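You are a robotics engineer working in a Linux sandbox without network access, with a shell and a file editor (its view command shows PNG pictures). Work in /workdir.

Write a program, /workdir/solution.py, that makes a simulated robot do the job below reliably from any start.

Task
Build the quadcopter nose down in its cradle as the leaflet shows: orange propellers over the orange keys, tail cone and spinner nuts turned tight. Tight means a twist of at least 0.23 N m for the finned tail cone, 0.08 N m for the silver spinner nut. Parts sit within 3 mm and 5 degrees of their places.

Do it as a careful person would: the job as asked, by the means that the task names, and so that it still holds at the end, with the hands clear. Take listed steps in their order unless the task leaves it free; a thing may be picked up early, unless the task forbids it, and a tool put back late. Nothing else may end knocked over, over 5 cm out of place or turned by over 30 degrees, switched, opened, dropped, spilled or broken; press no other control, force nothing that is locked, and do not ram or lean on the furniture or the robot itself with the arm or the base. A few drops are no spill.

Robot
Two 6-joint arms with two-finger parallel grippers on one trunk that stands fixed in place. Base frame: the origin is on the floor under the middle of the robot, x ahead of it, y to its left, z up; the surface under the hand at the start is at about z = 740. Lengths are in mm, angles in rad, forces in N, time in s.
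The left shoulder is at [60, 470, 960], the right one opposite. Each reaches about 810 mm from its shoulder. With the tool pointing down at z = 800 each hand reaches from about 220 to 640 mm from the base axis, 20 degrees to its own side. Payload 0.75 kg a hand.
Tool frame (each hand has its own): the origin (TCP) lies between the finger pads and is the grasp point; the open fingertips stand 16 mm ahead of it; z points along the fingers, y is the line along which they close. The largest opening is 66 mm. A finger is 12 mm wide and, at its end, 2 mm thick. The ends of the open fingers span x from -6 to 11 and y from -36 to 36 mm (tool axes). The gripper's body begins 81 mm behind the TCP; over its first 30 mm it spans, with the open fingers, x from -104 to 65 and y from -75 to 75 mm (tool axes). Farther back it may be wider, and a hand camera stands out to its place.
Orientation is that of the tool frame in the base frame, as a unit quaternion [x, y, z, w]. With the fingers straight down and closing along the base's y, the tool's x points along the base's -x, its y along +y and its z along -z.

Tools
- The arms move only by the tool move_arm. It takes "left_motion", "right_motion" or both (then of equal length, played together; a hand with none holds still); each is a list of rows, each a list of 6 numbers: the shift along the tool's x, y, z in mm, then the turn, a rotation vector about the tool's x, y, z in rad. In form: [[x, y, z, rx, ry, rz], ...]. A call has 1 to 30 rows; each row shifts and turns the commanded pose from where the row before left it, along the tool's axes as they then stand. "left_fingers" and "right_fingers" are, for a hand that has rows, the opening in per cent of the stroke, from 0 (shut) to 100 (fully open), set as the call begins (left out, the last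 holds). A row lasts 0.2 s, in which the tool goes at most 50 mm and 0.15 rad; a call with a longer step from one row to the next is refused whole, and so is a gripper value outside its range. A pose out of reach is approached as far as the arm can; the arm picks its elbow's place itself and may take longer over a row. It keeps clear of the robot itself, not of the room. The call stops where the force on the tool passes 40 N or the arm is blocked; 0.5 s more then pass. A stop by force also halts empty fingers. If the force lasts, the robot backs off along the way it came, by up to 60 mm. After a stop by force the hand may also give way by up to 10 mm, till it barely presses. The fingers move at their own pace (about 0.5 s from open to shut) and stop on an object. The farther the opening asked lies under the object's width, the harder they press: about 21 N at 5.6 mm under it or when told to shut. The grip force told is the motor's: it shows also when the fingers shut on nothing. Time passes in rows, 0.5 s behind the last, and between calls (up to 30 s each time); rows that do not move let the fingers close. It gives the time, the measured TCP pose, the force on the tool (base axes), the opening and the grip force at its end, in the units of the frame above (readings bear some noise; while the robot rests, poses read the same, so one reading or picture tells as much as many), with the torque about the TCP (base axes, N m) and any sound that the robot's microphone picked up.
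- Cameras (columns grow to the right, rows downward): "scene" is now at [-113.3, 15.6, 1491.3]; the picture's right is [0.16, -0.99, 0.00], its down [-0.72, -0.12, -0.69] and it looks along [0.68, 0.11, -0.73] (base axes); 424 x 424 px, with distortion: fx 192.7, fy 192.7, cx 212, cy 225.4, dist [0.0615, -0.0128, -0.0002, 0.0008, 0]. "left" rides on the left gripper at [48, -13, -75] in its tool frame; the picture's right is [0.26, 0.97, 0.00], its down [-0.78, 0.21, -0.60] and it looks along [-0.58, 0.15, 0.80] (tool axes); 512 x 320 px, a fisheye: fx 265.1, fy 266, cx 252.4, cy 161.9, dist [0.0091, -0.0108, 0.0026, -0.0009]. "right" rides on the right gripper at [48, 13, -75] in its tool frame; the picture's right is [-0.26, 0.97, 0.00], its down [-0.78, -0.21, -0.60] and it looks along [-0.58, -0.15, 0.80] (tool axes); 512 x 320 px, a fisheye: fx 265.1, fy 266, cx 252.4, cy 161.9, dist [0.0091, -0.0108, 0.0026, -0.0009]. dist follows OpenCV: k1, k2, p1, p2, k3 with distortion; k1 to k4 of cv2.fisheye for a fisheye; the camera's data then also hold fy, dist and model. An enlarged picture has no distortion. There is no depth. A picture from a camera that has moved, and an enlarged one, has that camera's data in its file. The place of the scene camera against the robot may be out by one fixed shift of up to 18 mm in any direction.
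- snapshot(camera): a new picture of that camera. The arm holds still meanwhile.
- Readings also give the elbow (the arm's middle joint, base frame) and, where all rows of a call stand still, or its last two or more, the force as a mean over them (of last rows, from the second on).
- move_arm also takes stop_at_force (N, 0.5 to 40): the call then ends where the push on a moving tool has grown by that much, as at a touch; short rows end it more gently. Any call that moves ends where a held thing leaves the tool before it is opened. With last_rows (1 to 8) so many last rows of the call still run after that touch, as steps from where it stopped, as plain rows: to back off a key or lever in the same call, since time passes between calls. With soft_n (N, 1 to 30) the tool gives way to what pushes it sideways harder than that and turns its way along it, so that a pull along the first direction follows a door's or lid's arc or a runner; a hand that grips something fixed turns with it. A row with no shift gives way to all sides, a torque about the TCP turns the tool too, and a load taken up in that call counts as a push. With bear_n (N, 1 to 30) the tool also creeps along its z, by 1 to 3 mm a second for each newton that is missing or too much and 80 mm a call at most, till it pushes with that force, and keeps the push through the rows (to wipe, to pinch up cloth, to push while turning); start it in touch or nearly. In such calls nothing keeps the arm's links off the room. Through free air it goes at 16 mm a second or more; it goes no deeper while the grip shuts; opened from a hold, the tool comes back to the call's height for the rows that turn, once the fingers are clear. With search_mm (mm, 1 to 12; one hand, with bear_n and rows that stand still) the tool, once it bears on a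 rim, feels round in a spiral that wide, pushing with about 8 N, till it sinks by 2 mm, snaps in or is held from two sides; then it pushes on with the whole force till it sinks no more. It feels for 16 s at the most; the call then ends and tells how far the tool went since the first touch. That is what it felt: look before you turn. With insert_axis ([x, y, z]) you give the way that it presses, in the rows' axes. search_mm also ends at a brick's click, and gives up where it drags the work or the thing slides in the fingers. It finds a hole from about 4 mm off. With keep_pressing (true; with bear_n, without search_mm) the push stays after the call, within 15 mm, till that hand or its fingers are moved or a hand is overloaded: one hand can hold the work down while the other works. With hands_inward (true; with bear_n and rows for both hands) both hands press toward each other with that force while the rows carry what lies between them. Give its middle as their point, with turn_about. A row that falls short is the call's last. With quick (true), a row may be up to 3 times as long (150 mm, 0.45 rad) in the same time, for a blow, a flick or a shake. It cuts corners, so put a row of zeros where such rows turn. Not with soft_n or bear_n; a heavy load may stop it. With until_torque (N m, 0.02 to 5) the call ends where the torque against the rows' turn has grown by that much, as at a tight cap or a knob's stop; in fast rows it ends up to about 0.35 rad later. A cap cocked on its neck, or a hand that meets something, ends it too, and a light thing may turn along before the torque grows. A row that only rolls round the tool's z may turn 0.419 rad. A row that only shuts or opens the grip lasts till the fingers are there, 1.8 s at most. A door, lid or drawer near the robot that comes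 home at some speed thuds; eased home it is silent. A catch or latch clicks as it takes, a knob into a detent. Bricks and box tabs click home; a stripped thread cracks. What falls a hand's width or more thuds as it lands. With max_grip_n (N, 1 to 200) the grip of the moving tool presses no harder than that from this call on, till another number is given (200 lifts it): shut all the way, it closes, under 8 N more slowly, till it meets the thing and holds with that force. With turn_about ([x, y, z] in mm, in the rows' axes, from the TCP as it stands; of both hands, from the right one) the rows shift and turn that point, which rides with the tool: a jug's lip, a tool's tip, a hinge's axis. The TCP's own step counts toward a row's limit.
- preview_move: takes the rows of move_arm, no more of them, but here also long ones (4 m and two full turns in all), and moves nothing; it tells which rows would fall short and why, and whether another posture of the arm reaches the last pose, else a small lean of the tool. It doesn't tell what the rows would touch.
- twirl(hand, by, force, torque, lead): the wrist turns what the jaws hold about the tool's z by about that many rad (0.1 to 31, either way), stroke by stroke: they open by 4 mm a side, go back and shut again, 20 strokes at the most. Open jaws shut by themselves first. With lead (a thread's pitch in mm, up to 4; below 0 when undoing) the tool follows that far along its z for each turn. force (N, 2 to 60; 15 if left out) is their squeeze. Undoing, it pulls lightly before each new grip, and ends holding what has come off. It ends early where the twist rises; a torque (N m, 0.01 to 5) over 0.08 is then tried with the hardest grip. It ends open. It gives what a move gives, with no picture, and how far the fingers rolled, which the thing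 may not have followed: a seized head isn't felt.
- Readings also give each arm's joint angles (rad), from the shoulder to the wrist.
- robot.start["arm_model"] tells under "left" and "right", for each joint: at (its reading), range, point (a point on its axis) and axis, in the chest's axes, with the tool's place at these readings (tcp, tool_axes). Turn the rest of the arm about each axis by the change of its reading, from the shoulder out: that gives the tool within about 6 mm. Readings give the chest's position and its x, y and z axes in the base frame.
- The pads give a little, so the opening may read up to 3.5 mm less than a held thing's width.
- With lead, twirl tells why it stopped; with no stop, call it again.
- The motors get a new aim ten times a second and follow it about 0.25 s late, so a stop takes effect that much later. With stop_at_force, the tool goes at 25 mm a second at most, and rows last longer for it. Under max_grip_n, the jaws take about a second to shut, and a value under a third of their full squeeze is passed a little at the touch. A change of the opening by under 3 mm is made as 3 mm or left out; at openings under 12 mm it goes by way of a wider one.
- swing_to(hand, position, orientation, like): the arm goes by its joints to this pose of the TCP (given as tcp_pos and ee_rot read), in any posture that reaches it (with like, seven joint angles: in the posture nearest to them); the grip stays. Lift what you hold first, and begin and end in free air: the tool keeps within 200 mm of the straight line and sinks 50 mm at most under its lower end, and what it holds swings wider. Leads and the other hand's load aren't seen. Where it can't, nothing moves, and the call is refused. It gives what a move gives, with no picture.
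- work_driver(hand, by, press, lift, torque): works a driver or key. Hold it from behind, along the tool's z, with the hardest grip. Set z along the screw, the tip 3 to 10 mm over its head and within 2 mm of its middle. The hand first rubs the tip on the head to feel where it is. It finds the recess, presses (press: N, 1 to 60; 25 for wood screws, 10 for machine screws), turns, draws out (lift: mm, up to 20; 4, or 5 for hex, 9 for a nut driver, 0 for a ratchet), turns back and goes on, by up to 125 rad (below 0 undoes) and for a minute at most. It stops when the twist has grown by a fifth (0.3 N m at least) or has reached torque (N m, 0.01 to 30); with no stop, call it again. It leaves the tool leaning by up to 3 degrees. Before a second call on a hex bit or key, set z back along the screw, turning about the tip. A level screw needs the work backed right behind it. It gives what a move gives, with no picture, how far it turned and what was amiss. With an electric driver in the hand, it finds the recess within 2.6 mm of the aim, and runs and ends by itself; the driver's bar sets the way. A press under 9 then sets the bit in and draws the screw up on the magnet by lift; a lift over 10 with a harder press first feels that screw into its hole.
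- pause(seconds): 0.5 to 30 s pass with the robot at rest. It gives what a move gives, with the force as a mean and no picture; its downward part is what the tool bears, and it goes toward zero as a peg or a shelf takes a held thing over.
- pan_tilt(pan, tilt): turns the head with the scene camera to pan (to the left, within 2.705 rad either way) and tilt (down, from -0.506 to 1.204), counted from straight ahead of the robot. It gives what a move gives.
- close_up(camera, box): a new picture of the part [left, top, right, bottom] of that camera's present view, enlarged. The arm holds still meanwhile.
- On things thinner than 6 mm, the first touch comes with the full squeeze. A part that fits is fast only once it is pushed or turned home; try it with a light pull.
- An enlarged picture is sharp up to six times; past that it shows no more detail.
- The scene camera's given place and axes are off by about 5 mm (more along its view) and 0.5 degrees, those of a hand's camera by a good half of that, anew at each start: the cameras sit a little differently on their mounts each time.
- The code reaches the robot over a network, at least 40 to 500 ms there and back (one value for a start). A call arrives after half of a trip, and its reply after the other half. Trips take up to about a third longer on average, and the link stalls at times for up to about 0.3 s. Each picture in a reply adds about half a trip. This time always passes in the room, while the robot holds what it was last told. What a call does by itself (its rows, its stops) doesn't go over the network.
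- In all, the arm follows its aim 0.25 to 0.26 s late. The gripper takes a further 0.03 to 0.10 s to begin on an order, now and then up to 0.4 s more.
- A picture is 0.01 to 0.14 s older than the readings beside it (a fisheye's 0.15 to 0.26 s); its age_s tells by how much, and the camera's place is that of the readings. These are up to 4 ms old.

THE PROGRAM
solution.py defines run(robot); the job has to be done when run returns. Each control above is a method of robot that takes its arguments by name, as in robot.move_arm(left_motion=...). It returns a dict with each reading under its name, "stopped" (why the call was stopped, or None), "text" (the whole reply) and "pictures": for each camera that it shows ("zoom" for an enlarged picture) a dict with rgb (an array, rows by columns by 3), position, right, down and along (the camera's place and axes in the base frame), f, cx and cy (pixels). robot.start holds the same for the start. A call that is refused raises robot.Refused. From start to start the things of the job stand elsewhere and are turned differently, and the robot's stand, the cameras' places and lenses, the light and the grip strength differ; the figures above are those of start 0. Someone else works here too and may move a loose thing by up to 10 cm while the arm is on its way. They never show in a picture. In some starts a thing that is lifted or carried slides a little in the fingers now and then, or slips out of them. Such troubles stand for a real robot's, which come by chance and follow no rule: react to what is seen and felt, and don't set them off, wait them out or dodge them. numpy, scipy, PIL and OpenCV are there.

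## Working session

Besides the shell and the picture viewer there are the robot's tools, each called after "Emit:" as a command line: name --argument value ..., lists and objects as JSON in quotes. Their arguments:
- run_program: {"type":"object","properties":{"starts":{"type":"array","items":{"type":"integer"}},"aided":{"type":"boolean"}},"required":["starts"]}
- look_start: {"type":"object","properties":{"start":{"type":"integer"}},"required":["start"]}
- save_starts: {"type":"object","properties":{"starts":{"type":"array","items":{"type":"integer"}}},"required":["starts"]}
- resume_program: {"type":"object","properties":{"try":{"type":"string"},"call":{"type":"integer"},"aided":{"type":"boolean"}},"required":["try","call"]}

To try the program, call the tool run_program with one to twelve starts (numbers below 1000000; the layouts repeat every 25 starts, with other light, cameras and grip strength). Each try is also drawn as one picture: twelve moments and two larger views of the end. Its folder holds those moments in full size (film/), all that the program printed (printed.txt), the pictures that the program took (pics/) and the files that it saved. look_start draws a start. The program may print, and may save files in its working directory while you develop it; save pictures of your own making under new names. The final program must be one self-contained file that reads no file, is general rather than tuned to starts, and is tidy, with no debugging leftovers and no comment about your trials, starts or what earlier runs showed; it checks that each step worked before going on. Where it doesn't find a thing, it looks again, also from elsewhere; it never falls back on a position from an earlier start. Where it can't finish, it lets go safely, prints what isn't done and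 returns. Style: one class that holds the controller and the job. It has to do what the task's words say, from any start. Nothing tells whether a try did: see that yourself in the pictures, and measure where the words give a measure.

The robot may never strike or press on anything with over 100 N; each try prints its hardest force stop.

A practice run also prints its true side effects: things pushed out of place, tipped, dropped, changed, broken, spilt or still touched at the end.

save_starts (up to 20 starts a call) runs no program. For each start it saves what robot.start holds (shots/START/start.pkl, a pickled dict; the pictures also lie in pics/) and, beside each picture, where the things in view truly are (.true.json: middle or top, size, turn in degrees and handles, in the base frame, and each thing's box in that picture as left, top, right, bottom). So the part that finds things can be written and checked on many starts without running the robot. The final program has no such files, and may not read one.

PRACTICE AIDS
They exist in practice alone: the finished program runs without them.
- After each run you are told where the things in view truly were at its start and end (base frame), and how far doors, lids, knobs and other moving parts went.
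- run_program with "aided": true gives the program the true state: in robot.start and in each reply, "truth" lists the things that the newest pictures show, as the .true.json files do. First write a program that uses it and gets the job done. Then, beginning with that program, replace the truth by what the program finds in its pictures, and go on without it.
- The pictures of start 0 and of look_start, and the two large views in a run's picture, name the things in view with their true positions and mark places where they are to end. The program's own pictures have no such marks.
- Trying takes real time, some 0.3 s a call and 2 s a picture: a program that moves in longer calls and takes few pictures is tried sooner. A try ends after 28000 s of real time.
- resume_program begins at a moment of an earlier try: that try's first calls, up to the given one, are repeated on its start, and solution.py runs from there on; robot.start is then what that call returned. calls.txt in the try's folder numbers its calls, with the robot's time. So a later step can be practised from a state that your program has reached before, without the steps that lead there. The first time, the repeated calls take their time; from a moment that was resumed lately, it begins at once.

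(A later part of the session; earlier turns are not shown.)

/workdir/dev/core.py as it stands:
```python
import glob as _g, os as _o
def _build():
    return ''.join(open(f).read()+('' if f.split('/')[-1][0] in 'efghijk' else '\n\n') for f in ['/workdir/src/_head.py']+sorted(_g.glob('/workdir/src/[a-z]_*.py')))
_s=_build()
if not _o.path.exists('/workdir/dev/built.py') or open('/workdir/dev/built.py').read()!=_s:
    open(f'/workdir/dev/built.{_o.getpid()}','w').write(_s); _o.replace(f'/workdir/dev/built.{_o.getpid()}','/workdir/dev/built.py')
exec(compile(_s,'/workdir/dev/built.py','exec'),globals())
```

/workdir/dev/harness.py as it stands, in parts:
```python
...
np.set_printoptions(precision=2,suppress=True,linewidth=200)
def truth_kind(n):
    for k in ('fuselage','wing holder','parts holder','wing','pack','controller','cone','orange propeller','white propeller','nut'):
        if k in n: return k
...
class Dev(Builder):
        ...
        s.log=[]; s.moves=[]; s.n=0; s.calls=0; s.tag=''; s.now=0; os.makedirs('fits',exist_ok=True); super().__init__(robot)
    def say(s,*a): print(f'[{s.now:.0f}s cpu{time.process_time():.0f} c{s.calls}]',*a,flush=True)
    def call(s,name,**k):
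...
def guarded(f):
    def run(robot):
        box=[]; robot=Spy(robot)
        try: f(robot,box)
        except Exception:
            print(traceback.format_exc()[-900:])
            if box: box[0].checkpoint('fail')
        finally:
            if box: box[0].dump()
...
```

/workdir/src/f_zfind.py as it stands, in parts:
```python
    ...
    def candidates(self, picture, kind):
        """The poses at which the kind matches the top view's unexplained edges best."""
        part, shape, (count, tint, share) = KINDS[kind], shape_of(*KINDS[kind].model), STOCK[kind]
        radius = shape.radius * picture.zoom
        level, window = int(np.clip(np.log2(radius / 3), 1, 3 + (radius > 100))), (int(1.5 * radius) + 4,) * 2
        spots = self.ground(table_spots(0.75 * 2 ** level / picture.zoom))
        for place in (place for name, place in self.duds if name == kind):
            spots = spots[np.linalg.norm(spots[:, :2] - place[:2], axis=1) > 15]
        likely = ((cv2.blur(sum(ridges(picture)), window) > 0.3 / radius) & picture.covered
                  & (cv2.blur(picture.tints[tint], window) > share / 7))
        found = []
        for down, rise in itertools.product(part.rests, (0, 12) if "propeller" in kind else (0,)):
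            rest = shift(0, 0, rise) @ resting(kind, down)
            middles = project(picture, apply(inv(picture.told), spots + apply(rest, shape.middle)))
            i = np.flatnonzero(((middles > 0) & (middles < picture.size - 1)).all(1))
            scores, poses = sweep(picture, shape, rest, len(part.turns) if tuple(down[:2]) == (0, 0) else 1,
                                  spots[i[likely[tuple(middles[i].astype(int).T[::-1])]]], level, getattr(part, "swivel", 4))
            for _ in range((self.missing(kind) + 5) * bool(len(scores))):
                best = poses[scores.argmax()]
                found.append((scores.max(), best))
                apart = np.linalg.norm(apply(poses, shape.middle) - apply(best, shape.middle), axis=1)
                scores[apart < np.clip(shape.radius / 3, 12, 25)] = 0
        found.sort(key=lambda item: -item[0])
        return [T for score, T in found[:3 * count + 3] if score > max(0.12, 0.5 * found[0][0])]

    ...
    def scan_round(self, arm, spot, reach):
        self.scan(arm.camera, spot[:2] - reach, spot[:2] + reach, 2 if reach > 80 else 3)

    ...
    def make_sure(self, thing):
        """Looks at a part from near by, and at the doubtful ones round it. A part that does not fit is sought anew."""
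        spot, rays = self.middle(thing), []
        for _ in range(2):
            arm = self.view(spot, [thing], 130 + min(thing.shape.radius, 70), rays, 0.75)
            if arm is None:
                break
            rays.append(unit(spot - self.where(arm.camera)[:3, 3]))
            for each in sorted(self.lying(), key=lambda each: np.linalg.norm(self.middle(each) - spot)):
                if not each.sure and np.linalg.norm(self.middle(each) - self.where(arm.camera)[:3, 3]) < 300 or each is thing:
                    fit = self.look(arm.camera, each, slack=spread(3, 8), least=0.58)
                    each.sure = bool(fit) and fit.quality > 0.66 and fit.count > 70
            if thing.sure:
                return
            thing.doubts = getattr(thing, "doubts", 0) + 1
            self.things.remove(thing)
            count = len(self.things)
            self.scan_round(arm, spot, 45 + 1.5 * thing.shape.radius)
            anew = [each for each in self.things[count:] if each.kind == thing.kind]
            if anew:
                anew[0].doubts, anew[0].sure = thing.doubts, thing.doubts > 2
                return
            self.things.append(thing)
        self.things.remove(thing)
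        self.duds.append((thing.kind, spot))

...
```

View /workdir/v/a.png

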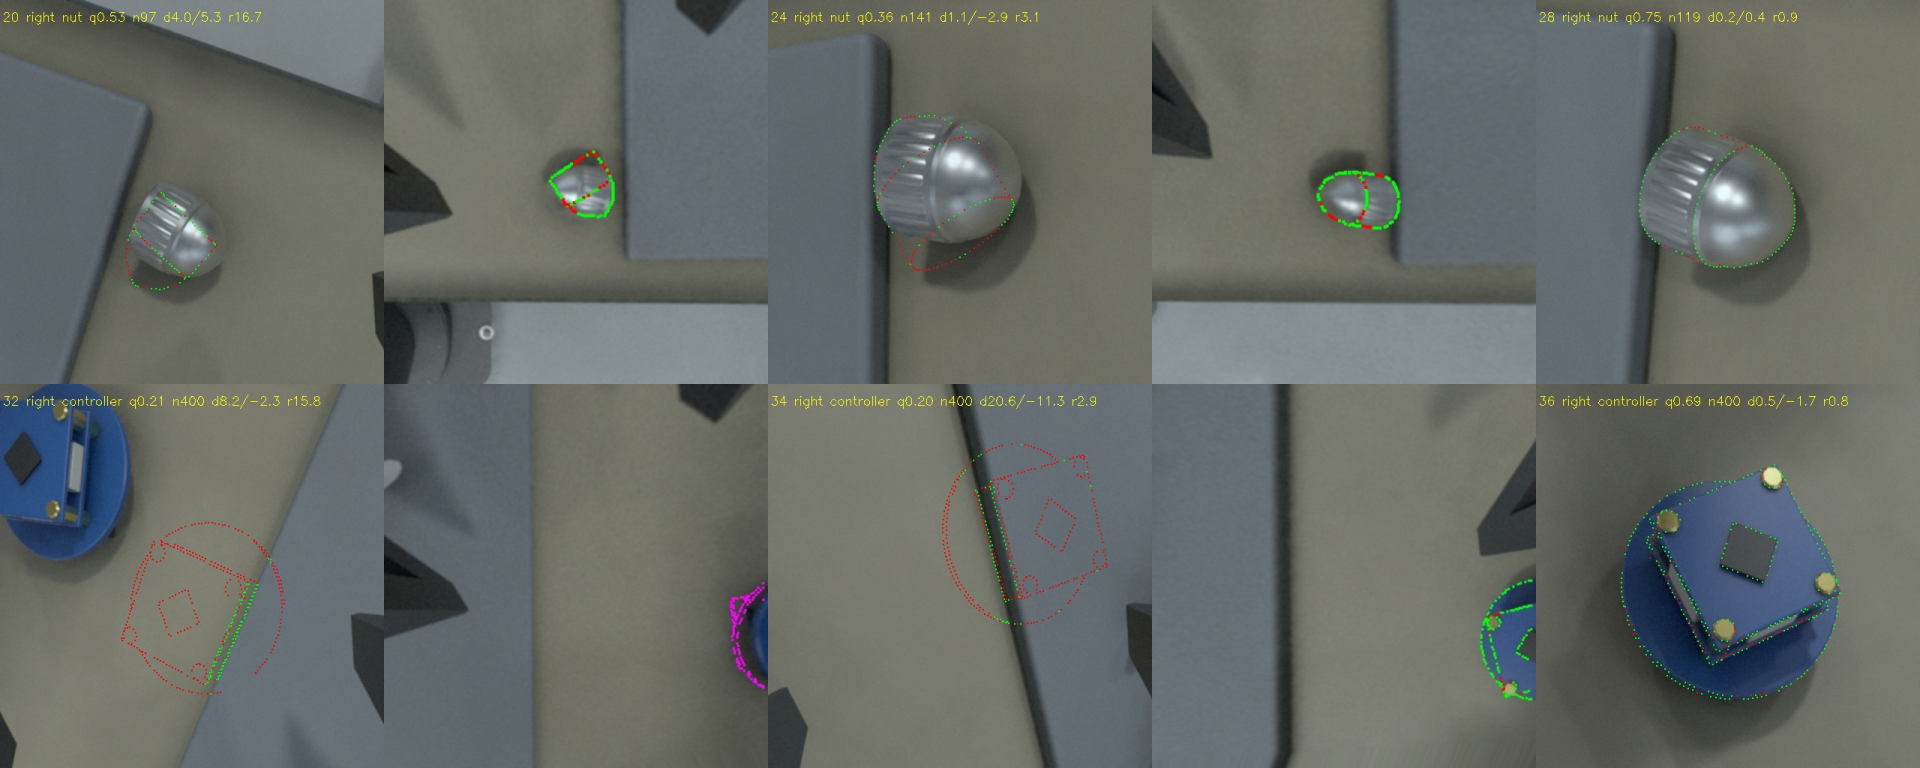

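```bash
cd /workdir/dev; python - <<'E'
f='harness.py'; s=open(f).read()
s=s.replace("*a,flush=True)","*a,flush=True,file=LOG)").replace("def truth_kind(n):","class _L:\n    def write(s,t):\n        with open('log.txt','a') as f: f.write(t)\n    def flush(s): pass\nLOG=_L() if '/runs/' in os.getcwd() else sys.stdout\ndef truth_kind(n):")
s=s.replace("            print(traceback.format_exc()[-900:])\n","            print(traceback.format_exc()[-400:]); print(traceback.format_exc(),file=LOG)\n")
open(f,'w').write(s)
f='/workdir/src/f_zfind.py'; s=open(f).read()
s=s.replace("np.log2(radius / 3), 1, 3 + (radius > 100))","np.log2(radius / 5), 1, 3 + (radius > 100))")
s=s.replace('''                scores[apart < np.clip(shape.radius / 3, 12, 25)] = 0
''','''                apart += shape.radius * np.linalg.norm(poses[:, :3, 2] - best[:3, 2], axis=1)
                scores[apart < np.clip(shape.radius / 3, 9, 25)] = 0
''')
s=s.replace('''            count = len(self.things)
            self.scan_round(arm, spot, 45 + 1.5 * thing.shape.radius)
            anew = [each for each in self.things[count:] if each.kind == thing.kind]
            if anew:
                anew[0].doubts, anew[0].sure = thing.doubts, thing.doubts > 2
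                return
''','''            for reach in (25 + 1.5 * thing.shape.radius, 130 + thing.shape.radius):
                count = len(self.things)
                self.scan_round(arm, spot, reach)
                for anew in (each for each in self.things[count:] if each.kind == thing.kind):
                    anew.doubts, anew.sure = thing.doubts, thing.doubts > 3
                    return
''')
open(f,'w').write(s)
E
```

```text
(no output)
```

Emit:
run_program --starts '[12,13,14,15,16,17,18,19,20,21,22,23]' --aided true

```text
start 12: the program did not end by itself; ended at 10 s after 22 calls; force stops 0; side effects: none; picture: runs/038_start12/film.png
truly, at the start (base frame, mm): keyed fuselage middle [512.0, 44.0, 832.0], turned -87.0 degrees; green slim pack middle [280.0, 25.0, 776.0], turned -45.0 degrees; round controller middle [299.0, -158.0, 759.0], turned -43.0 degrees; motor wing middle [586.0, 261.0, 775.0], turned -15.0 degrees; orange propeller middle [383.0, 37.0, 761.0], turned -67.0 degrees; motor wing middle [647.0, 570.0, 775.0], turned -57.0 degrees; white propeller middle [388.0, -70.0, 761.0], turned -67.0 degrees; motor wing middle [600.0, 370.0, 775.0], turned 44.0 degrees; orange propeller middle [432.0, 39.0, 761.0], turned -67.0 degrees; motor wing middle [348.0, 290.0, 775.0], turned -88.0 degrees; white propeller middle [438.0, -67.0, 761.0], turned -67.0 degrees; finned tail cone middle [533.0, -159.0, 780.0], turned -106.0 degrees; silver spinner nut middle [388.0, 120.0, 749.0], turned -70.0 degrees; silver spinner nut middle [440.0, -274.0, 749.0], turned 57.0 degrees; silver spinner nut middle [613.0, -59.0, 749.0], turned 19.0 degrees; silver spinner nut middle [415.0, -142.0, 755.0], turned -175.0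 degrees
truly, at the end (base frame, mm): keyed fuselage middle [512.0, 44.0, 832.0], turned -87.0 degrees; green slim pack middle [280.0, 25.0, 776.0], turned -45.0 degrees; round controller middle [299.0, -158.0, 759.0], turned -43.0 degrees; motor wing middle [586.0, 261.0, 775.0], turned -15.0 degrees; orange propeller middle [383.0, 37.0, 761.0], turned -67.0 degrees; motor wing middle [647.0, 570.0, 775.0], turned -57.0 degrees; white propeller middle [388.0, -70.0, 761.0], turned -67.0 degrees; motor wing middle [600.0, 370.0, 775.0], turned 44.0 degrees; orange propeller middle [432.0, 39.0, 761.0], turned -67.0 degrees; motor wing middle [348.0, 290.0, 775.0], turned -88.0 degrees; white propeller middle [438.0, -67.0, 761.0], turned -67.0 degrees; finned tail cone middle [533.0, -159.0, 780.0], turned -106.0 degrees; silver spinner nut middle [388.0, 120.0, 749.0], turned -70.0 degrees; silver spinner nut middle [440.0, -274.0, 749.0], turned 57.0 degrees; silver spinner nut middle [613.0, -59.0, 749.0], turned 19.0 degrees; silver spinner nut middle [415.0, -142.0, 755.0], turned -175.0 degrees

start 13: the program ran to its end; ended at 142 s after 67 calls; force stops 0; side effects: none; picture: runs/038_start13/film.png
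truly, at the start (base frame, mm): keyed fuselage middle [610.0, -175.0, 832.0], turned -90.0 degrees; green slim pack middle [612.0, -352.0, 776.0], turned 105.0 degrees; round controller middle [467.0, -72.0, 753.0], turned -67.0 degrees; motor wing middle [409.0, 372.0, 759.0], turned -15.0 degrees; orange propeller middle [480.0, -175.0, 761.0], turned -70.0 degrees; motor wing middle [363.0, 93.0, 775.0], turned 99.0 degrees; white propeller middle [480.0, -282.0, 761.0], turned -70.0 degrees; motor wing middle [625.0, 366.0, 766.0], turned -171.0 degrees; orange propeller middle [530.0, -175.0, 761.0], turned -70.0 degrees; motor wing middle [446.0, 201.0, 775.0], turned -178.0 degrees; white propeller middle [530.0, -282.0, 761.0], turned -70.0 degrees; finned tail cone middle [635.0, -20.0, 775.0], turned 26.0 degrees; silver spinner nut middle [449.0, -432.0, 749.0], turned -37.0 degrees; silver spinner nut middle [319.0, -331.0, 749.0], turned 86.0 degrees; silver spinner nut middle [312.0, -156.0, 749.0], turned -173.0 degrees; craft parts holder middle [510.0, -250.0, 752.0], turned -90.0 degrees
truly, at the end (base frame, mm): keyed fuselage middle [610.0, -175.0, 832.0], turned -90.0 degrees; green slim pack middle [612.0, -352.0, 776.0], turned 105.0 degrees; round controller middle [467.0, -72.0, 753.0], turned -67.0 degrees; motor wing middle [409.0, 372.0, 759.0], turned -15.0 degrees; orange propeller middle [480.0, -175.0, 761.0], turned -70.0 degrees; motor wing middle [363.0, 93.0, 775.0], turned 99.0 degrees; white propeller middle [480.0, -282.0, 761.0], turned -70.0 degrees; motor wing middle [625.0, 366.0, 766.0], turned -171.0 degrees; orange propeller middle [530.0, -175.0, 761.0], turned -70.0 degrees; motor wing middle [446.0, 201.0,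 775.0], turned -178.0 degrees; white propeller middle [530.0, -282.0, 761.0], turned -70.0 degrees; finned tail cone middle [635.0, -20.0, 775.0], turned 26.0 degrees; silver spinner nut middle [449.0, -432.0, 749.0], turned -37.0 degrees; silver spinner nut middle [319.0, -331.0, 749.0], turned 86.0 degrees; silver spinner nut middle [532.0, -53.0, 749.0], turned -10.0 degrees; silver spinner nut middle [312.0, -156.0, 749.0], turned -173.0 degrees
[array([-0.88, -0.42,  0.08,  3.61, -1.7 , -0.45]), array([-2.04, -0.18,  0.26,  3.94,  1.41, -0.59])]

start 14: the program ran to its end; ended at 164 s after 90 calls; force stops 0; side effects: craft bench bin was pushed out of place; picture: runs/038_start14/film.png
truly, at the start (base frame, mm): keyed fuselage middle [595.0, -185.0, 832.0], turned -86.0 degrees; green slim pack middle [301.0, -209.0, 755.0], turned 166.0 degrees; round controller middle [290.0, -391.0, 753.0], turned 170.0 degrees; motor wing middle [307.0, 223.0, 777.0], turned -52.0 degrees; orange propeller middle [465.0, -194.0, 761.0], turned -66.0 degrees; motor wing middle [437.0, 269.0, 763.0], turned -24.0 degrees; white propeller middle [473.0, -300.0, 761.0], turned -66.0 degrees; motor wing middle [485.0, 132.0, 775.0], turned 80.0 degrees; orange propeller middle [515.0, -190.0, 761.0], turned -66.0 degrees; motor wing middle [582.0, 72.0, 752.0], turned -70.0 degrees; white propeller middle [522.0, -297.0, 761.0], turned -66.0 degrees; finned tail cone middle [621.0, -362.0, 781.0], turned -104.0 degrees; silver spinner nut middle [387.0, 44.0, 749.0], turned -48.0 degrees; silver spinner nut middle [306.0, -8.0, 749.0], turned 86.0 degrees; silver spinner nut middle [388.0, -107.0, 749.0], turned -38.0 degrees; craft parts holder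 middle [500.0, -266.0, 752.0], turned -86.0 degrees
truly, at the end (base frame, mm): keyed fuselage middle [595.0, -185.0, 832.0], turned -86.0 degrees; green slim pack middle [301.0, -209.0, 755.0], turned 166.0 degrees; round controller middle [290.0, -391.0, 753.0], turned 170.0 degrees; motor wing middle [307.0, 223.0, 777.0], turned -52.0 degrees; orange propeller middle [465.0, -194.0, 761.0], turned -66.0 degrees; motor wing middle [437.0, 269.0, 763.0], turned -24.0 degrees; white propeller middle [473.0, -300.0, 761.0], turned -66.0 degrees; motor wing middle [485.0, 132.0, 775.0], turned 80.0 degrees; orange propeller middle [515.0, -190.0, 761.0], turned -66.0 degrees; motor wing middle [582.0, 72.0, 752.0], turned -70.0 degrees; white propeller middle [522.0, -297.0, 761.0], turned -66.0 degrees; finned tail cone middle [621.0, -362.0, 781.0], turned -104.0 degrees; silver spinner nut middle [387.0, 44.0, 749.0], turned -48.0 degrees; silver spinner nut middle [611.0, -35.0, 749.0], turned -66.0 degrees; silver spinner nut middle [306.0, -8.0, 749.0], turned 86.0 degrees; silver spinner nut middle [388.0, -107.0, 749.0], turned -38.0 degrees
[array([ 0.34,  0.47, -0.04, -1.08,  1.41, -3.55]), array([ 1.48,  0.39,  0.05, -3.38,  0.66,  1.75])]

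start 15: the program did not end by itself; ended at 29 s after 22 calls; force stops 0; side effects: none; picture: runs/038_start15/film.png
truly, at the start (base frame, mm): keyed fuselage middle [510.0, -207.0, 832.0], turned -84.0 degrees; green slim pack middle [411.0, -64.0, 770.0], turned 6.0 degrees; round controller middle [569.0, -360.0, 759.0], turned -4.0 degrees; motor wing middle [473.0, 329.0, 758.0], turned -107.0 degrees; orange propeller middle [381.0, -220.0, 761.0], turned -64.0 degrees; motor wing middle [384.0, 372.0, 777.0], turned 131.0 degrees; white propeller middle [392.0, -326.0, 761.0], turned -64.0 degrees; motor wing middle [685.0, 284.0, 775.0], turned 106.0 degrees; orange propeller middle [430.0, -215.0, 761.0], turned -64.0 degrees; motor wing middle [614.0, 159.0, 775.0], turned 70.0 degrees; white propeller middle [441.0, -321.0, 761.0], turned -64.0 degrees; finned tail cone middle [608.0, -78.0, 775.0], turned 56.0 degrees; silver spinner nut middle [258.0, -98.0, 749.0], turned -81.0 degrees; silver spinner nut middle [300.0, 37.0, 749.0], turned -136.0 degrees; silver spinner nut middle [519.0, -125.0, 749.0], turned -52.0 degrees; silver spinner nut middle [280.0, -327.0, 755.0], turned -98.0 degrees
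truly, at the end (base frame, mm): keyed fuselage middle [510.0, -207.0, 832.0], turned -84.0 degrees; green slim pack middle [411.0, -64.0, 770.0], turned 6.0 degrees; round controller middle [569.0, -360.0, 759.0], turned -4.0 degrees; motor wing middle [473.0, 329.0, 758.0], turned -107.0 degrees; orange propeller middle [381.0, -220.0, 761.0], turned -64.0 degrees; motor wing middle [384.0, 372.0, 777.0], turned 131.0 degrees; white propeller middle [392.0, -326.0, 761.0], turned -64.0 degrees; motor wing middle [685.0, 284.0, 775.0], turned 106.0 degrees; orange propeller middle [430.0, -215.0, 761.0], turned -64.0 degrees; motor wing middle [614.0, 159.0, 775.0], turned 70.0 degrees; white propeller middle [441.0, -321.0, 761.0], turned -64.0 degrees; finned tail cone middle [608.0, -78.0, 775.0], turned 56.0 degrees; silver spinner nut middle [258.0, -98.0, 749.0], turned -81.0 degrees; silver spinner nut middle [300.0, 37.0, 749.0], turned -136.0 degrees; silver spinner nut middle [519.0, -125.0, 749.0], turned -52.0 degrees; silver spinner nut middle [280.0, -327.0, 755.0], turned -98.0 degrees

start 16: the program ran to its end; ended at 171 s after 91 calls; force stops 0; side effects: none; picture: runs/038_start16/film.png
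truly, at the start (base frame, mm): keyed fuselage middle [530.0, -112.0, 832.0], turned -94.0 degrees; green slim pack middle [296.0, -333.0, 770.0], turned -101.0 degrees; round controller middle [368.0, -294.0, 759.0], turned 165.0 degrees; motor wing middle [359.0, 163.0, 775.0], turned 158.0 degrees; orange propeller middle [400.0, -103.0, 761.0], turned -74.0 degrees; motor wing middle [372.0, 462.0, 755.0], turned -118.0 degrees; white propeller middle [393.0, -210.0, 761.0], turned -74.0 degrees; motor wing middle [490.0, 217.0, 753.0], turned -141.0 degrees; orange propeller middle [450.0, -106.0, 761.0], turned -74.0 degrees; motor wing middle [602.0, 433.0, 775.0], turned -31.0 degrees; white propeller middle [443.0, -213.0, 761.0], turned -74.0 degrees; finned tail cone middle [559.0, -301.0, 779.0], turned 142.0 degrees; silver spinner nut middle [367.0, 97.0, 749.0], turned 115.0 degrees; silver spinner nut middle [300.0, -74.0, 755.0], turned -74.0 degrees; silver spinner nut middle [270.0, -375.0, 749.0], turned 172.0 degrees; craft parts holder middle [425.0, -180.0, 752.0], turned -94.0 degrees
truly, at the end (base frame, mm): keyed fuselage middle [530.0, -112.0, 832.0], turned -94.0 degrees; green slim pack middle [296.0, -333.0, 770.0], turned -101.0 degrees; round controller middle [368.0, -294.0, 759.0], turned 165.0 degrees; motor wing middle [359.0, 163.0, 775.0], turned 158.0 degrees; orange propeller middle [400.0, -103.0, 761.0], turned -74.0 degrees; motor wing middle [372.0, 462.0, 755.0], turned -118.0 degrees; white propeller middle [393.0, -210.0, 761.0], turned -74.0 degrees; motor wing middle [490.0, 217.0, 753.0], turned -141.0 degrees; orange propeller middle [450.0, -106.0, 761.0], turned -74.0 degrees; motor wing middle [602.0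, 433.0, 775.0], turned -31.0 degrees; white propeller middle [443.0, -213.0, 761.0], turned -74.0 degrees; finned tail cone middle [559.0, -301.0, 779.0], turned 142.0 degrees; silver spinner nut middle [367.0, 97.0, 749.0], turned 115.0 degrees; silver spinner nut middle [300.0, -74.0, 755.0], turned -74.0 degrees; silver spinner nut middle [689.0, -122.0, 749.0], turned -6.0 degrees; silver spinner nut middle [270.0, -375.0, 749.0], turned 172.0 degrees
[array([ 0.5 ,  0.1 , -0.07, -0.92, -1.47,  5.59]), array([ 0.35,  0.26, -0.13, -1.32, -1.01, -2.77])]

start 17: the program ran to its end; ended at 183 s after 102 calls; force stops 0; side effects: craft bench bin was pushed out of place; picture: runs/038_start17/film.png
truly, at the start (base frame, mm): keyed fuselage middle [490.0, -159.0, 832.0], turned -90.0 degrees; green slim pack middle [555.0, -308.0, 773.0], turned -44.0 degrees; round controller middle [254.0, -155.0, 759.0], turned 23.0 degrees; motor wing middle [295.0, 288.0, 762.0], turned -11.0 degrees; orange propeller middle [360.0, -159.0, 761.0], turned -70.0 degrees; motor wing middle [418.0, 167.0, 775.0], turned -84.0 degrees; white propeller middle [360.0, -266.0, 761.0], turned -70.0 degrees; motor wing middle [361.0, 455.0, 775.0], turned -23.0 degrees; orange propeller middle [410.0, -159.0, 761.0], turned -70.0 degrees; motor wing middle [597.0, 247.0, 775.0], turned 77.0 degrees; white propeller middle [410.0, -266.0, 761.0], turned -70.0 degrees; finned tail cone middle [370.0, -448.0, 775.0], turned 48.0 degrees; silver spinner nut middle [327.0, 114.0, 749.0], turned 45.0 degrees; silver spinner nut middle [493.0, -63.0, 749.0], turned -160.0 degrees; silver spinner nut middle [479.0, -331.0, 755.0], turned 34.0 degrees; silver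 spinner nut middle [396.0, -54.0, 749.0], turned -160.0 degrees
truly, at the end (base frame, mm): keyed fuselage middle [490.0, -159.0, 832.0], turned -90.0 degrees; green slim pack middle [555.0, -308.0, 773.0], turned -44.0 degrees; round controller middle [254.0, -155.0, 759.0], turned 23.0 degrees; motor wing middle [295.0, 288.0, 762.0], turned -11.0 degrees; orange propeller middle [360.0, -159.0, 761.0], turned -70.0 degrees; motor wing middle [418.0, 167.0, 775.0], turned -84.0 degrees; white propeller middle [360.0, -266.0, 761.0], turned -70.0 degrees; motor wing middle [361.0, 455.0, 775.0], turned -23.0 degrees; orange propeller middle [410.0, -159.0, 761.0], turned -70.0 degrees; motor wing middle [597.0, 247.0, 775.0], turned 77.0 degrees; white propeller middle [410.0, -266.0, 761.0], turned -70.0 degrees; finned tail cone middle [370.0, -448.0, 775.0], turned 48.0 degrees; silver spinner nut middle [327.0, 114.0, 749.0], turned 45.0 degrees; silver spinner nut middle [493.0, -63.0, 749.0], turned -160.0 degrees; silver spinner nut middle [479.0, -331.0, 755.0], turned 34.0 degrees; silver spinner nut middle [396.0, -54.0, 749.0], turned -160.0 degrees
[array([-0.65,  0.33, -0.32, -0.25,  0.97, -2.11]), array([ 1.46,  0.01,  0.11, -2.52, -2.21, -0.76])]

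start 18: the program did not end by itself; ended at 10 s after 14 calls; force stops 0; side effects: none; picture: runs/038_start18/film.png
truly, at the start (base frame, mm): keyed fuselage middle [610.0, -175.0, 832.0], turned -90.0 degrees; green slim pack middle [352.0, 13.0, 770.0], turned 118.0 degrees; round controller middle [410.0, -65.0, 753.0], turned -128.0 degrees; motor wing middle [468.0, 234.0, 777.0], turned -87.0 degrees; orange propeller middle [480.0, -175.0, 761.0], turned -70.0 degrees; motor wing middle [399.0, 91.0, 775.0], turned -17.0 degrees; white propeller middle [480.0, -282.0, 761.0], turned -70.0 degrees; motor wing middle [360.0, 351.0, 757.0], turned 17.0 degrees; orange propeller middle [530.0, -175.0, 761.0], turned -70.0 degrees; motor wing middle [608.0, 297.0, 785.0], turned -128.0 degrees; white propeller middle [530.0, -282.0, 761.0], turned -70.0 degrees; finned tail cone middle [498.0, -452.0, 775.0], turned 6.0 degrees; silver spinner nut middle [309.0, 89.0, 749.0], turned -155.0 degrees; silver spinner nut middle [577.0, -328.0, 755.0], turned 5.0 degrees; silver spinner nut middle [411.0, -285.0, 755.0], turned 122.0 degrees; silver spinner nut middle [356.0, -274.0, 749.0], turned 121.0 degrees
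truly, at the end (base frame, mm): keyed fuselage middle [610.0, -175.0, 832.0], turned -90.0 degrees; green slim pack middle [352.0, 13.0, 770.0], turned 118.0 degrees; round controller middle [410.0, -65.0, 753.0], turned -128.0 degrees; motor wing middle [468.0, 234.0, 777.0], turned -87.0 degrees; orange propeller middle [480.0, -175.0, 761.0], turned -70.0 degrees; motor wing middle [399.0, 91.0, 775.0], turned -17.0 degrees; white propeller middle [480.0, -282.0, 761.0], turned -70.0 degrees; motor wing middle [360.0, 351.0, 757.0], turned 17.0 degrees; orange propeller middle [530.0, -175.0, 761.0], turned -70.0 degrees; motor wing middle [608.0, 297.0, 785.0], turned -128.0 degrees; white propeller middle [530.0, -282.0, 761.0], turned -70.0 degrees; finned tail cone middle [498.0, -452.0, 775.0], turned 6.0 degrees; silver spinner nut middle [309.0, 89.0, 749.0], turned -155.0 degrees; silver spinner nut middle [577.0, -328.0, 755.0], turned 5.0 degrees; silver spinner nut middle [411.0, -285.0, 755.0], turned 122.0 degrees; silver spinner nut middle [356.0, -274.0, 749.0], turned 121.0 degrees

start 19: the program ran to its end; ended at 200 s after 110 calls; force stops 0; side effects: none; picture: runs/038_start19/film.png
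truly, at the start (base frame, mm): keyed fuselage middle [521.0, -145.0, 832.0], turned -89.0 degrees; green slim pack middle [273.0, -30.0, 770.0], turned -165.0 degrees; round controller middle [350.0, -14.0, 753.0], turned 146.0 degrees; motor wing middle [577.0, 505.0, 775.0], turned -2.0 degrees; orange propeller middle [391.0, -148.0, 761.0], turned -69.0 degrees; motor wing middle [381.0, 175.0, 775.0], turned 33.0 degrees; white propeller middle [393.0, -255.0, 761.0], turned -69.0 degrees; motor wing middle [327.0, 304.0, 775.0], turned 109.0 degrees; orange propeller middle [441.0, -147.0, 761.0], turned -69.0 degrees; motor wing middle [577.0, 304.0, 780.0], turned -90.0 degrees; white propeller middle [443.0, -254.0, 761.0], turned -69.0 degrees; finned tail cone middle [574.0, -352.0, 778.0], turned 11.0 degrees; silver spinner nut middle [560.0, -21.0, 749.0], turned 63.0 degrees; silver spinner nut middle [295.0, -210.0, 755.0], turned 48.0 degrees; silver spinner nut middle [453.0, -382.0, 749.0], turned 87.0 degrees; craft parts holder middle [423.0, -222.0, 752.0], turned -89.0 degrees
truly, at the end (base frame, mm): keyed fuselage middle [521.0, -145.0, 832.0], turned -89.0 degrees; green slim pack middle [273.0, -30.0, 770.0], turned -165.0 degrees; round controller middle [350.0, -14.0, 753.0], turned 146.0 degrees; motor wing middle [577.0, 505.0, 775.0], turned -2.0 degrees; orange propeller middle [391.0, -148.0, 761.0], turned -69.0 degrees; motor wing middle [381.0, 175.0, 775.0], turned 33.0 degrees; white propeller middle [393.0, -255.0, 761.0], turned -69.0 degrees; motor wing middle [327.0, 304.0, 775.0], turned 109.0 degrees; orange propeller middle [441.0, -147.0, 761.0], turned -69.0 degrees; motor wing middle [577.0, 304.0, 780.0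], turned -90.0 degrees; white propeller middle [443.0, -254.0, 761.0], turned -69.0 degrees; finned tail cone middle [574.0, -352.0, 778.0], turned 11.0 degrees; silver spinner nut middle [560.0, -21.0, 749.0], turned 63.0 degrees; silver spinner nut middle [295.0, -210.0, 755.0], turned 48.0 degrees; silver spinner nut middle [611.0, -199.0, 749.0], turned -55.0 degrees; silver spinner nut middle [453.0, -382.0, 749.0], turned 87.0 degrees
[array([ 0.16,  0.17, -0.28, -1.31,  0.45, -1.91]), array([-0.56, -0.42,  0.53,  2.37, -1.6 ,  0.83])]

start 20: the program ran to its end; ended at 166 s after 87 calls; force stops 0; side effects: none; picture: runs/038_start20/film.png
truly, at the start (base frame, mm): keyed fuselage middle [560.0, -125.0, 832.0], turned -90.0 degrees; green slim pack middle [500.0, -20.0, 770.0], turned -55.0 degrees; round controller middle [315.0, -388.0, 753.0], turned 23.0 degrees; motor wing middle [316.0, 252.0, 775.0], turned -162.0 degrees; orange propeller middle [430.0, -125.0, 761.0], turned -70.0 degrees; motor wing middle [406.0, 177.0, 778.0], turned 162.0 degrees; white propeller middle [430.0, -232.0, 761.0], turned -70.0 degrees; motor wing middle [639.0, 334.0, 775.0], turned -97.0 degrees; orange propeller middle [480.0, -125.0, 761.0], turned -70.0 degrees; motor wing middle [602.0, 189.0, 775.0], turned -7.0 degrees; white propeller middle [480.0, -232.0, 761.0], turned -70.0 degrees; finned tail cone middle [439.0, -431.0, 775.0], turned 116.0 degrees; silver spinner nut middle [316.0, -5.0, 749.0], turned -107.0 degrees; silver spinner nut middle [401.0, 18.0, 749.0], turned -20.0 degrees; silver spinner nut middle [546.0, -269.0, 755.0], turned 97.0 degrees; silver spinner nut middle [651.0, -174.0, 749.0], turned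 -139.0 degrees
truly, at the end (base frame, mm): keyed fuselage middle [560.0, -125.0, 832.0], turned -90.0 degrees; green slim pack middle [500.0, -20.0, 770.0], turned -55.0 degrees; round controller middle [315.0, -388.0, 753.0], turned 23.0 degrees; motor wing middle [316.0, 252.0, 775.0], turned -162.0 degrees; orange propeller middle [430.0, -125.0, 761.0], turned -70.0 degrees; motor wing middle [406.0, 177.0, 778.0], turned 162.0 degrees; white propeller middle [430.0, -232.0, 761.0], turned -70.0 degrees; motor wing middle [639.0, 334.0, 775.0], turned -97.0 degrees; orange propeller middle [480.0, -125.0, 761.0], turned -70.0 degrees; motor wing middle [602.0, 189.0, 775.0], turned -7.0 degrees; white propeller middle [480.0, -232.0, 761.0], turned -70.0 degrees; finned tail cone middle [439.0, -431.0, 775.0], turned 116.0 degrees; silver spinner nut middle [316.0, -5.0, 749.0], turned -107.0 degrees; silver spinner nut middle [401.0, 18.0, 749.0], turned -20.0 degrees; silver spinner nut middle [546.0, -269.0, 755.0], turned 97.0 degrees; silver spinner nut middle [651.0, -174.0, 749.0], turned -139.0 degrees
[array([ 0.14,  0.68, -0.3 , -2.81,  2.35,  2.85]), array([-0.58, -0.18, -0.14,  3.97, -0.53,  3.06])]

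start 21: the program ran to its end; ended at 155 s after 72 calls; force stops 0; side effects: none; picture: runs/038_start21/film.png
truly, at the start (base frame, mm): keyed fuselage middle [616.0, -189.0, 832.0], turned -89.0 degrees; green slim pack middle [401.0, -197.0, 776.0], turned -35.0 degrees; round controller middle [576.0, -85.0, 753.0], turned 68.0 degrees; motor wing middle [456.0, 401.0, 757.0], turned -93.0 degrees; orange propeller middle [486.0, -191.0, 761.0], turned -69.0 degrees; motor wing middle [644.0, 187.0, 775.0], turned -102.0 degrees; white propeller middle [487.0, -298.0, 761.0], turned -69.0 degrees; motor wing middle [614.0, 453.0, 778.0], turned -133.0 degrees; orange propeller middle [536.0, -190.0, 761.0], turned -69.0 degrees; motor wing middle [505.0, 195.0, 775.0], turned 123.0 degrees; white propeller middle [537.0, -297.0, 761.0], turned -69.0 degrees; finned tail cone middle [681.0, -350.0, 779.0], turned -124.0 degrees; silver spinner nut middle [365.0, -419.0, 749.0], turned 48.0 degrees; silver spinner nut middle [478.0, -429.0, 749.0], turned 135.0 degrees; silver spinner nut middle [423.0, -97.0, 749.0], turned -41.0 degrees; silver spinner nut middle [435.0, -13.0, 749.0], turned 52.0 degrees
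truly, at the end (base frame, mm): keyed fuselage middle [616.0, -189.0, 832.0], turned -89.0 degrees; green slim pack middle [401.0, -197.0, 776.0], turned -35.0 degrees; round controller middle [576.0, -85.0, 753.0], turned 68.0 degrees; motor wing middle [456.0, 401.0, 757.0], turned -93.0 degrees; orange propeller middle [486.0, -191.0, 761.0], turned -69.0 degrees; motor wing middle [644.0, 187.0, 775.0], turned -102.0 degrees; white propeller middle [487.0, -298.0, 761.0], turned -69.0 degrees; motor wing middle [614.0, 453.0, 778.0], turned -133.0 degrees; orange propeller middle [536.0, -190.0, 761.0], turned -69.0 degrees; motor wing middle [505.0, 195.0, 775.0], turned 123.0 degrees; white propeller middle [537.0, -297.0, 761.0], turned -69.0 degrees; finned tail cone middle [681.0, -350.0, 779.0], turned -124.0 degrees; silver spinner nut middle [365.0, -419.0, 749.0], turned 48.0 degrees; silver spinner nut middle [478.0, -429.0, 749.0], turned 135.0 degrees; silver spinner nut middle [423.0, -97.0, 749.0], turned -41.0 degrees; silver spinner nut middle [435.0, -13.0, 749.0], turned 52.0 degrees
[array([ 0.76,  0.37, -0.09, -2.89, -0.23, -0.58]), array([ 1.04,  0.15, -0.38, -2.24, -0.87, -0.51])]

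start 22: the program ran to its end; ended at 136 s after 70 calls; force stops 0; side effects: none; picture: runs/038_start22/film.png
truly, at the start (base frame, mm): keyed fuselage middle [513.0, -120.0, 832.0], turned -92.0 degrees; green slim pack middle [312.0, 85.0, 770.0], turned 13.0 degrees; round controller middle [543.0, -273.0, 759.0], turned -18.0 degrees; motor wing middle [472.0, 508.0, 777.0], turned 148.0 degrees; orange propeller middle [383.0, -116.0, 761.0], turned -72.0 degrees; motor wing middle [434.0, 330.0, 777.0], turned -86.0 degrees; white propeller middle [379.0, -223.0, 761.0], turned -72.0 degrees; motor wing middle [542.0, 241.0, 775.0], turned -19.0 degrees; orange propeller middle [433.0, -118.0, 761.0], turned -72.0 degrees; motor wing middle [382.0, 405.0, 763.0], turned 42.0 degrees; white propeller middle [429.0, -224.0, 761.0], turned -72.0 degrees; finned tail cone middle [429.0, -334.0, 778.0], turned -99.0 degrees; silver spinner nut middle [407.0, 143.0, 747.0], turned -82.0 degrees; silver spinner nut middle [552.0, -5.0, 749.0], turned -123.0 degrees; silver spinner nut middle [283.0, -205.0, 755.0], turned 74.0 degrees; silver spinner nut middle [350.0, -398.0, 749.0], turned 17.0 degrees
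truly, at the end (base frame, mm): keyed fuselage middle [513.0, -120.0, 832.0], turned -92.0 degrees; green slim pack middle [312.0, 85.0, 770.0], turned 13.0 degrees; round controller middle [543.0, -273.0, 759.0], turned -18.0 degrees; motor wing middle [472.0, 508.0, 777.0], turned 148.0 degrees; orange propeller middle [383.0, -116.0, 761.0], turned -72.0 degrees; motor wing middle [434.0, 330.0, 777.0], turned -86.0 degrees; white propeller middle [379.0, -223.0, 761.0], turned -72.0 degrees; motor wing middle [542.0, 241.0, 775.0], turned -19.0 degrees; orange propeller middle [433.0, -118.0, 761.0], turned -72.0 degrees; motor wing middle [382.0, 405.0, 763.0], turned 42.0 degrees; white propeller middle [429.0, -224.0, 761.0], turned -72.0 degrees; finned tail cone middle [429.0, -334.0, 778.0], turned -99.0 degrees; silver spinner nut middle [407.0, 143.0, 747.0], turned -82.0 degrees; silver spinner nut middle [552.0, -5.0, 749.0], turned -123.0 degrees; silver spinner nut middle [283.0, -205.0, 755.0], turned 74.0 degrees; silver spinner nut middle [350.0, -398.0, 749.0], turned 17.0 degrees
[array([ 0.74,  0.07,  0.06, -0.21, -0.15,  1.19]), array([-0.54, -0.04,  0.37, -0.7 ,  2.59,  0.94])]

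start 23: the program ran to its end; ended at 138 s after 68 calls; force stops 0; side effects: none; picture: runs/038_start23/film.png
truly, at the start (base frame, mm): keyed fuselage middle [540.0, -173.0, 832.0], turned -95.0 degrees; green slim pack middle [604.0, -16.0, 770.0], turned 122.0 degrees; round controller middle [378.0, -362.0, 758.0], turned -127.0 degrees; motor wing middle [332.0, 373.0, 784.0], turned 59.0 degrees; orange propeller middle [411.0, -163.0, 761.0], turned -75.0 degrees; motor wing middle [373.0, 489.0, 778.0], turned -54.0 degrees; white propeller middle [402.0, -269.0, 761.0], turned -75.0 degrees; motor wing middle [598.0, 178.0, 775.0], turned -77.0 degrees; orange propeller middle [460.0, -167.0, 761.0], turned -75.0 degrees; motor wing middle [686.0, 363.0, 775.0], turned -169.0 degrees; white propeller middle [452.0, -273.0, 761.0], turned -75.0 degrees; finned tail cone middle [686.0, -213.0, 775.0], turned -9.0 degrees; silver spinner nut middle [416.0, -44.0, 749.0], turned -88.0 degrees; silver spinner nut middle [362.0, -6.0, 749.0], turned 38.0 degrees; silver spinner nut middle [457.0, -3.0, 749.0], turned 100.0 degrees; silver spinner nut middle [363.0, 47.0, 749.0], turned 147.0 degrees
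truly, at the end (base frame, mm): keyed fuselage middle [540.0, -173.0, 832.0], turned -95.0 degrees; green slim pack middle [604.0, -16.0, 770.0], turned 122.0 degrees; round controller middle [378.0, -362.0, 758.0], turned -127.0 degrees; motor wing middle [332.0, 373.0, 784.0], turned 59.0 degrees; orange propeller middle [411.0, -163.0, 761.0], turned -75.0 degrees; motor wing middle [373.0, 489.0, 778.0], turned -54.0 degrees; white propeller middle [402.0, -269.0, 761.0], turned -75.0 degrees; motor wing middle [598.0, 178.0, 775.0], turned -77.0 degrees; orange propeller middle [460.0, -167.0, 761.0], turned -75.0 degrees; motor wing middle [686.0, 363.0, 775.0], turned -169.0 degrees; white propeller middle [452.0, -273.0, 761.0], turned -75.0 degrees; finned tail cone middle [686.0, -213.0, 775.0], turned -9.0 degrees; silver spinner nut middle [416.0, -44.0, 749.0], turned -88.0 degrees; silver spinner nut middle [362.0, -6.0, 749.0], turned 38.0 degrees; silver spinner nut middle [457.0, -3.0, 749.0], turned 100.0 degrees; silver spinner nut middle [363.0, 47.0, 749.0], turned 147.0 degrees
[array([-2.31, -0.61,  0.61,  7.13, -1.88, -0.08]), array([ 1.15,  0.15, -0.13, -4.01, -1.67,  1.39])]
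```

```bash
cd /workdir/runs; dmesg 2>/dev/null | tail -3; cat /sys/fs/cgroup/memory.events 2>/dev/null; cat /sys/fs/cgroup/memory.max; for n in 14 17; do echo == $n; grep -v cradle 038_start$n/log.txt | cut -c1-260 | awk '/scan|TRUTH|TEXT/ || /q0\.[0-5]/'; done; grep -h TRUTH 038*/log.txt | cut -c1-200
```

```text
== 14
[8s cpu44 c22]   scan 1 leaf 0.88 crad 0.91 rack 0.79 tray 0.81 fuse 0.87 pack 0.82 cont 0.87 cone 0.84 wing 0.85 wing 0.77 wing 0.74 wing 0.72 oran 0.98 oran 0.97 whit 0.98 whit 0.98 nut 0.84 nut 0.82 nut 0.74 ~nut 0.57 nut 0.58
[78s cpu47 c46]   fit 12 left nut q0.32 n112 d8.4/21.5 r21.1
[78s cpu49 c47]   scan 13 ~nut 0.36
[78s cpu51 c49]   scan 14 ~nut 0.37
[91s cpu51 c51]   fit 15 left nut q0.09 n118 d5.4/-0.3 r7.6
[91s cpu52 c52]   scan 16 
[91s cpu52 c54]   scan 17 
[147s cpu56 c86]   scan 35 nut 0.62
[164s cpu57 c90] TRUTH offset [ 4.92 -0.71  0.69] worst cont[-2.   2.3  0.1] nut[ 1.7  1.3 -0.9] whit[-1.9  0.2  0.1] cone[-1.7 -0.1  0.6]
== 17
[7s cpu42 c14]   scan 1 leaf 0.79 crad 0.91 rack 0.78 tray 0.86 fuse 0.67 pack 0.84 cont 0.53 cone 0.90 wing 0.83 wing 0.82 wing 0.81 wing 0.67 oran 0.96 oran 0.96 whit 0.96 whit 0.96 nut 0.87 nut 0.85 nut 0.82 nut 0.66
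[84s cpu44 c39]   fit 12 left controller q0.28 n301 d11.4/13.5 r11.9
[84s cpu46 c40]   scan 13 ~cont 0.32
[84s cpu48 c42]   scan 14 ~cont 0.36
[93s cpu48 c44]   fit 15 left controller q0.18 n284 d5.0/7.4 r0.2
[93s cpu50 c45]   scan 16 ~cont 0.28
[93s cpu52 c47]   scan 17 ~cont 0.25
[116s cpu53 c58]   fit 24 left nut q0.34 n81 d5.3/-0.9 r16.9
[126s cpu54 c61]   fit 25 right nut q0.50 n120 d1.2/4.6 r6.5
[126s cpu55 c64]   scan 28 nut 0.70
[147s cpu57 c81]   scan 37 
[154s cpu58 c85]   scan 38 
[159s cpu58 c90]   scan 39 
[169s cpu59 c96]   scan 40 cont 0.76
[174s cpu61 c99]   scan 42 cont 0.68
[183s cpu61 c102] TRUTH offset [-4.79 -3.32 -0.62] worst wing[ 6.6 -1.9  0.7] wing[ 4.7 -2.9 -0.7] wing[ 4.7 -0.4 -0.2] wing[ 3.2 -1.3  0.5]
[142s cpu63 c67] TRUTH offset [-0.3   5.   -2.18] worst wing[-5.2 -1.1  2.4] nut[ 5.  -1.1 -1.7] wing[-5.  -1.   1.3] pack[2.3 2.2 4.1]
[164s cpu57 c90] TRUTH offset [ 4.92 -0.71  0.69] worst cont[-2.   2.3  0.1] nut[ 1.7  1.3 -0.9] whit[-1.9  0.2  0.1] cone[-1.7 -0.1  0.6]
[171s cpu69 c91] TRUTH offset [-4.87  1.56 -0.25] worst wing[-1.2 -1.6  1.1] wing[-0.7 -0.3  1.9] cone[-0.2  1.2  1.1] wing[-0.9 -1.   0.9]
[183s cpu61 c102] TRUTH offset [-4.79 -3.32 -0.62] worst wing[ 6.6 -1.9  0.7] wing[ 4.7 -2.9 -0.7] wing[ 4.7 -0.4 -0.2] wing[ 3.2 -1.3  0.5]
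[200s cpu72 c110] TRUTH offset [-2.36 -3.32  0.38] worst wing[ 3.7 -0.5  0.4] wing[1.9 0.7 0.1] wing[ 1.2 -1.6  0.2] wing[ 1.7 -0.2 -0.5]
[166s cpu62 c87] TRUTH offset [ 0.6  -6.48 -1.13] worst wing[ 4.4 -3.   2.5] nut[-3.1 -0.1  4.4] wing[ 3.6 -2.3  1.5] wing[3.8 0.6 0.1]
[154s cpu55 c72] TRUTH offset [-3.88 -1.85 -0.34] worst wing[ 1.7 -1.9  0.9] nut[-1.8  1.6 -0.1] wing[ 1.9 -1.3  0.4] nut[-1.6  1.5 -0. ]
[136s cpu52 c70] TRUTH offset [6.63 4.72 0.57] worst wing[-8.4  0.3  0.9] wing[-6.2 -1.5 -0. ] wing[-5.3 -1.3  0.2] wing[-4.1  0.7  1. ]
[138s cpu49 c68] TRUTH offset [-6.86  4.83 -0.88] worst wing[ 2.6 -1.2 -1. ] nut[-0.4  0.8  1.9] pack[-0.7 -0.5  1.9] wing[ 1.8 -0.7 -0.6]cat: /sys/fs/cgroup/memory.max: No such file or directory
```

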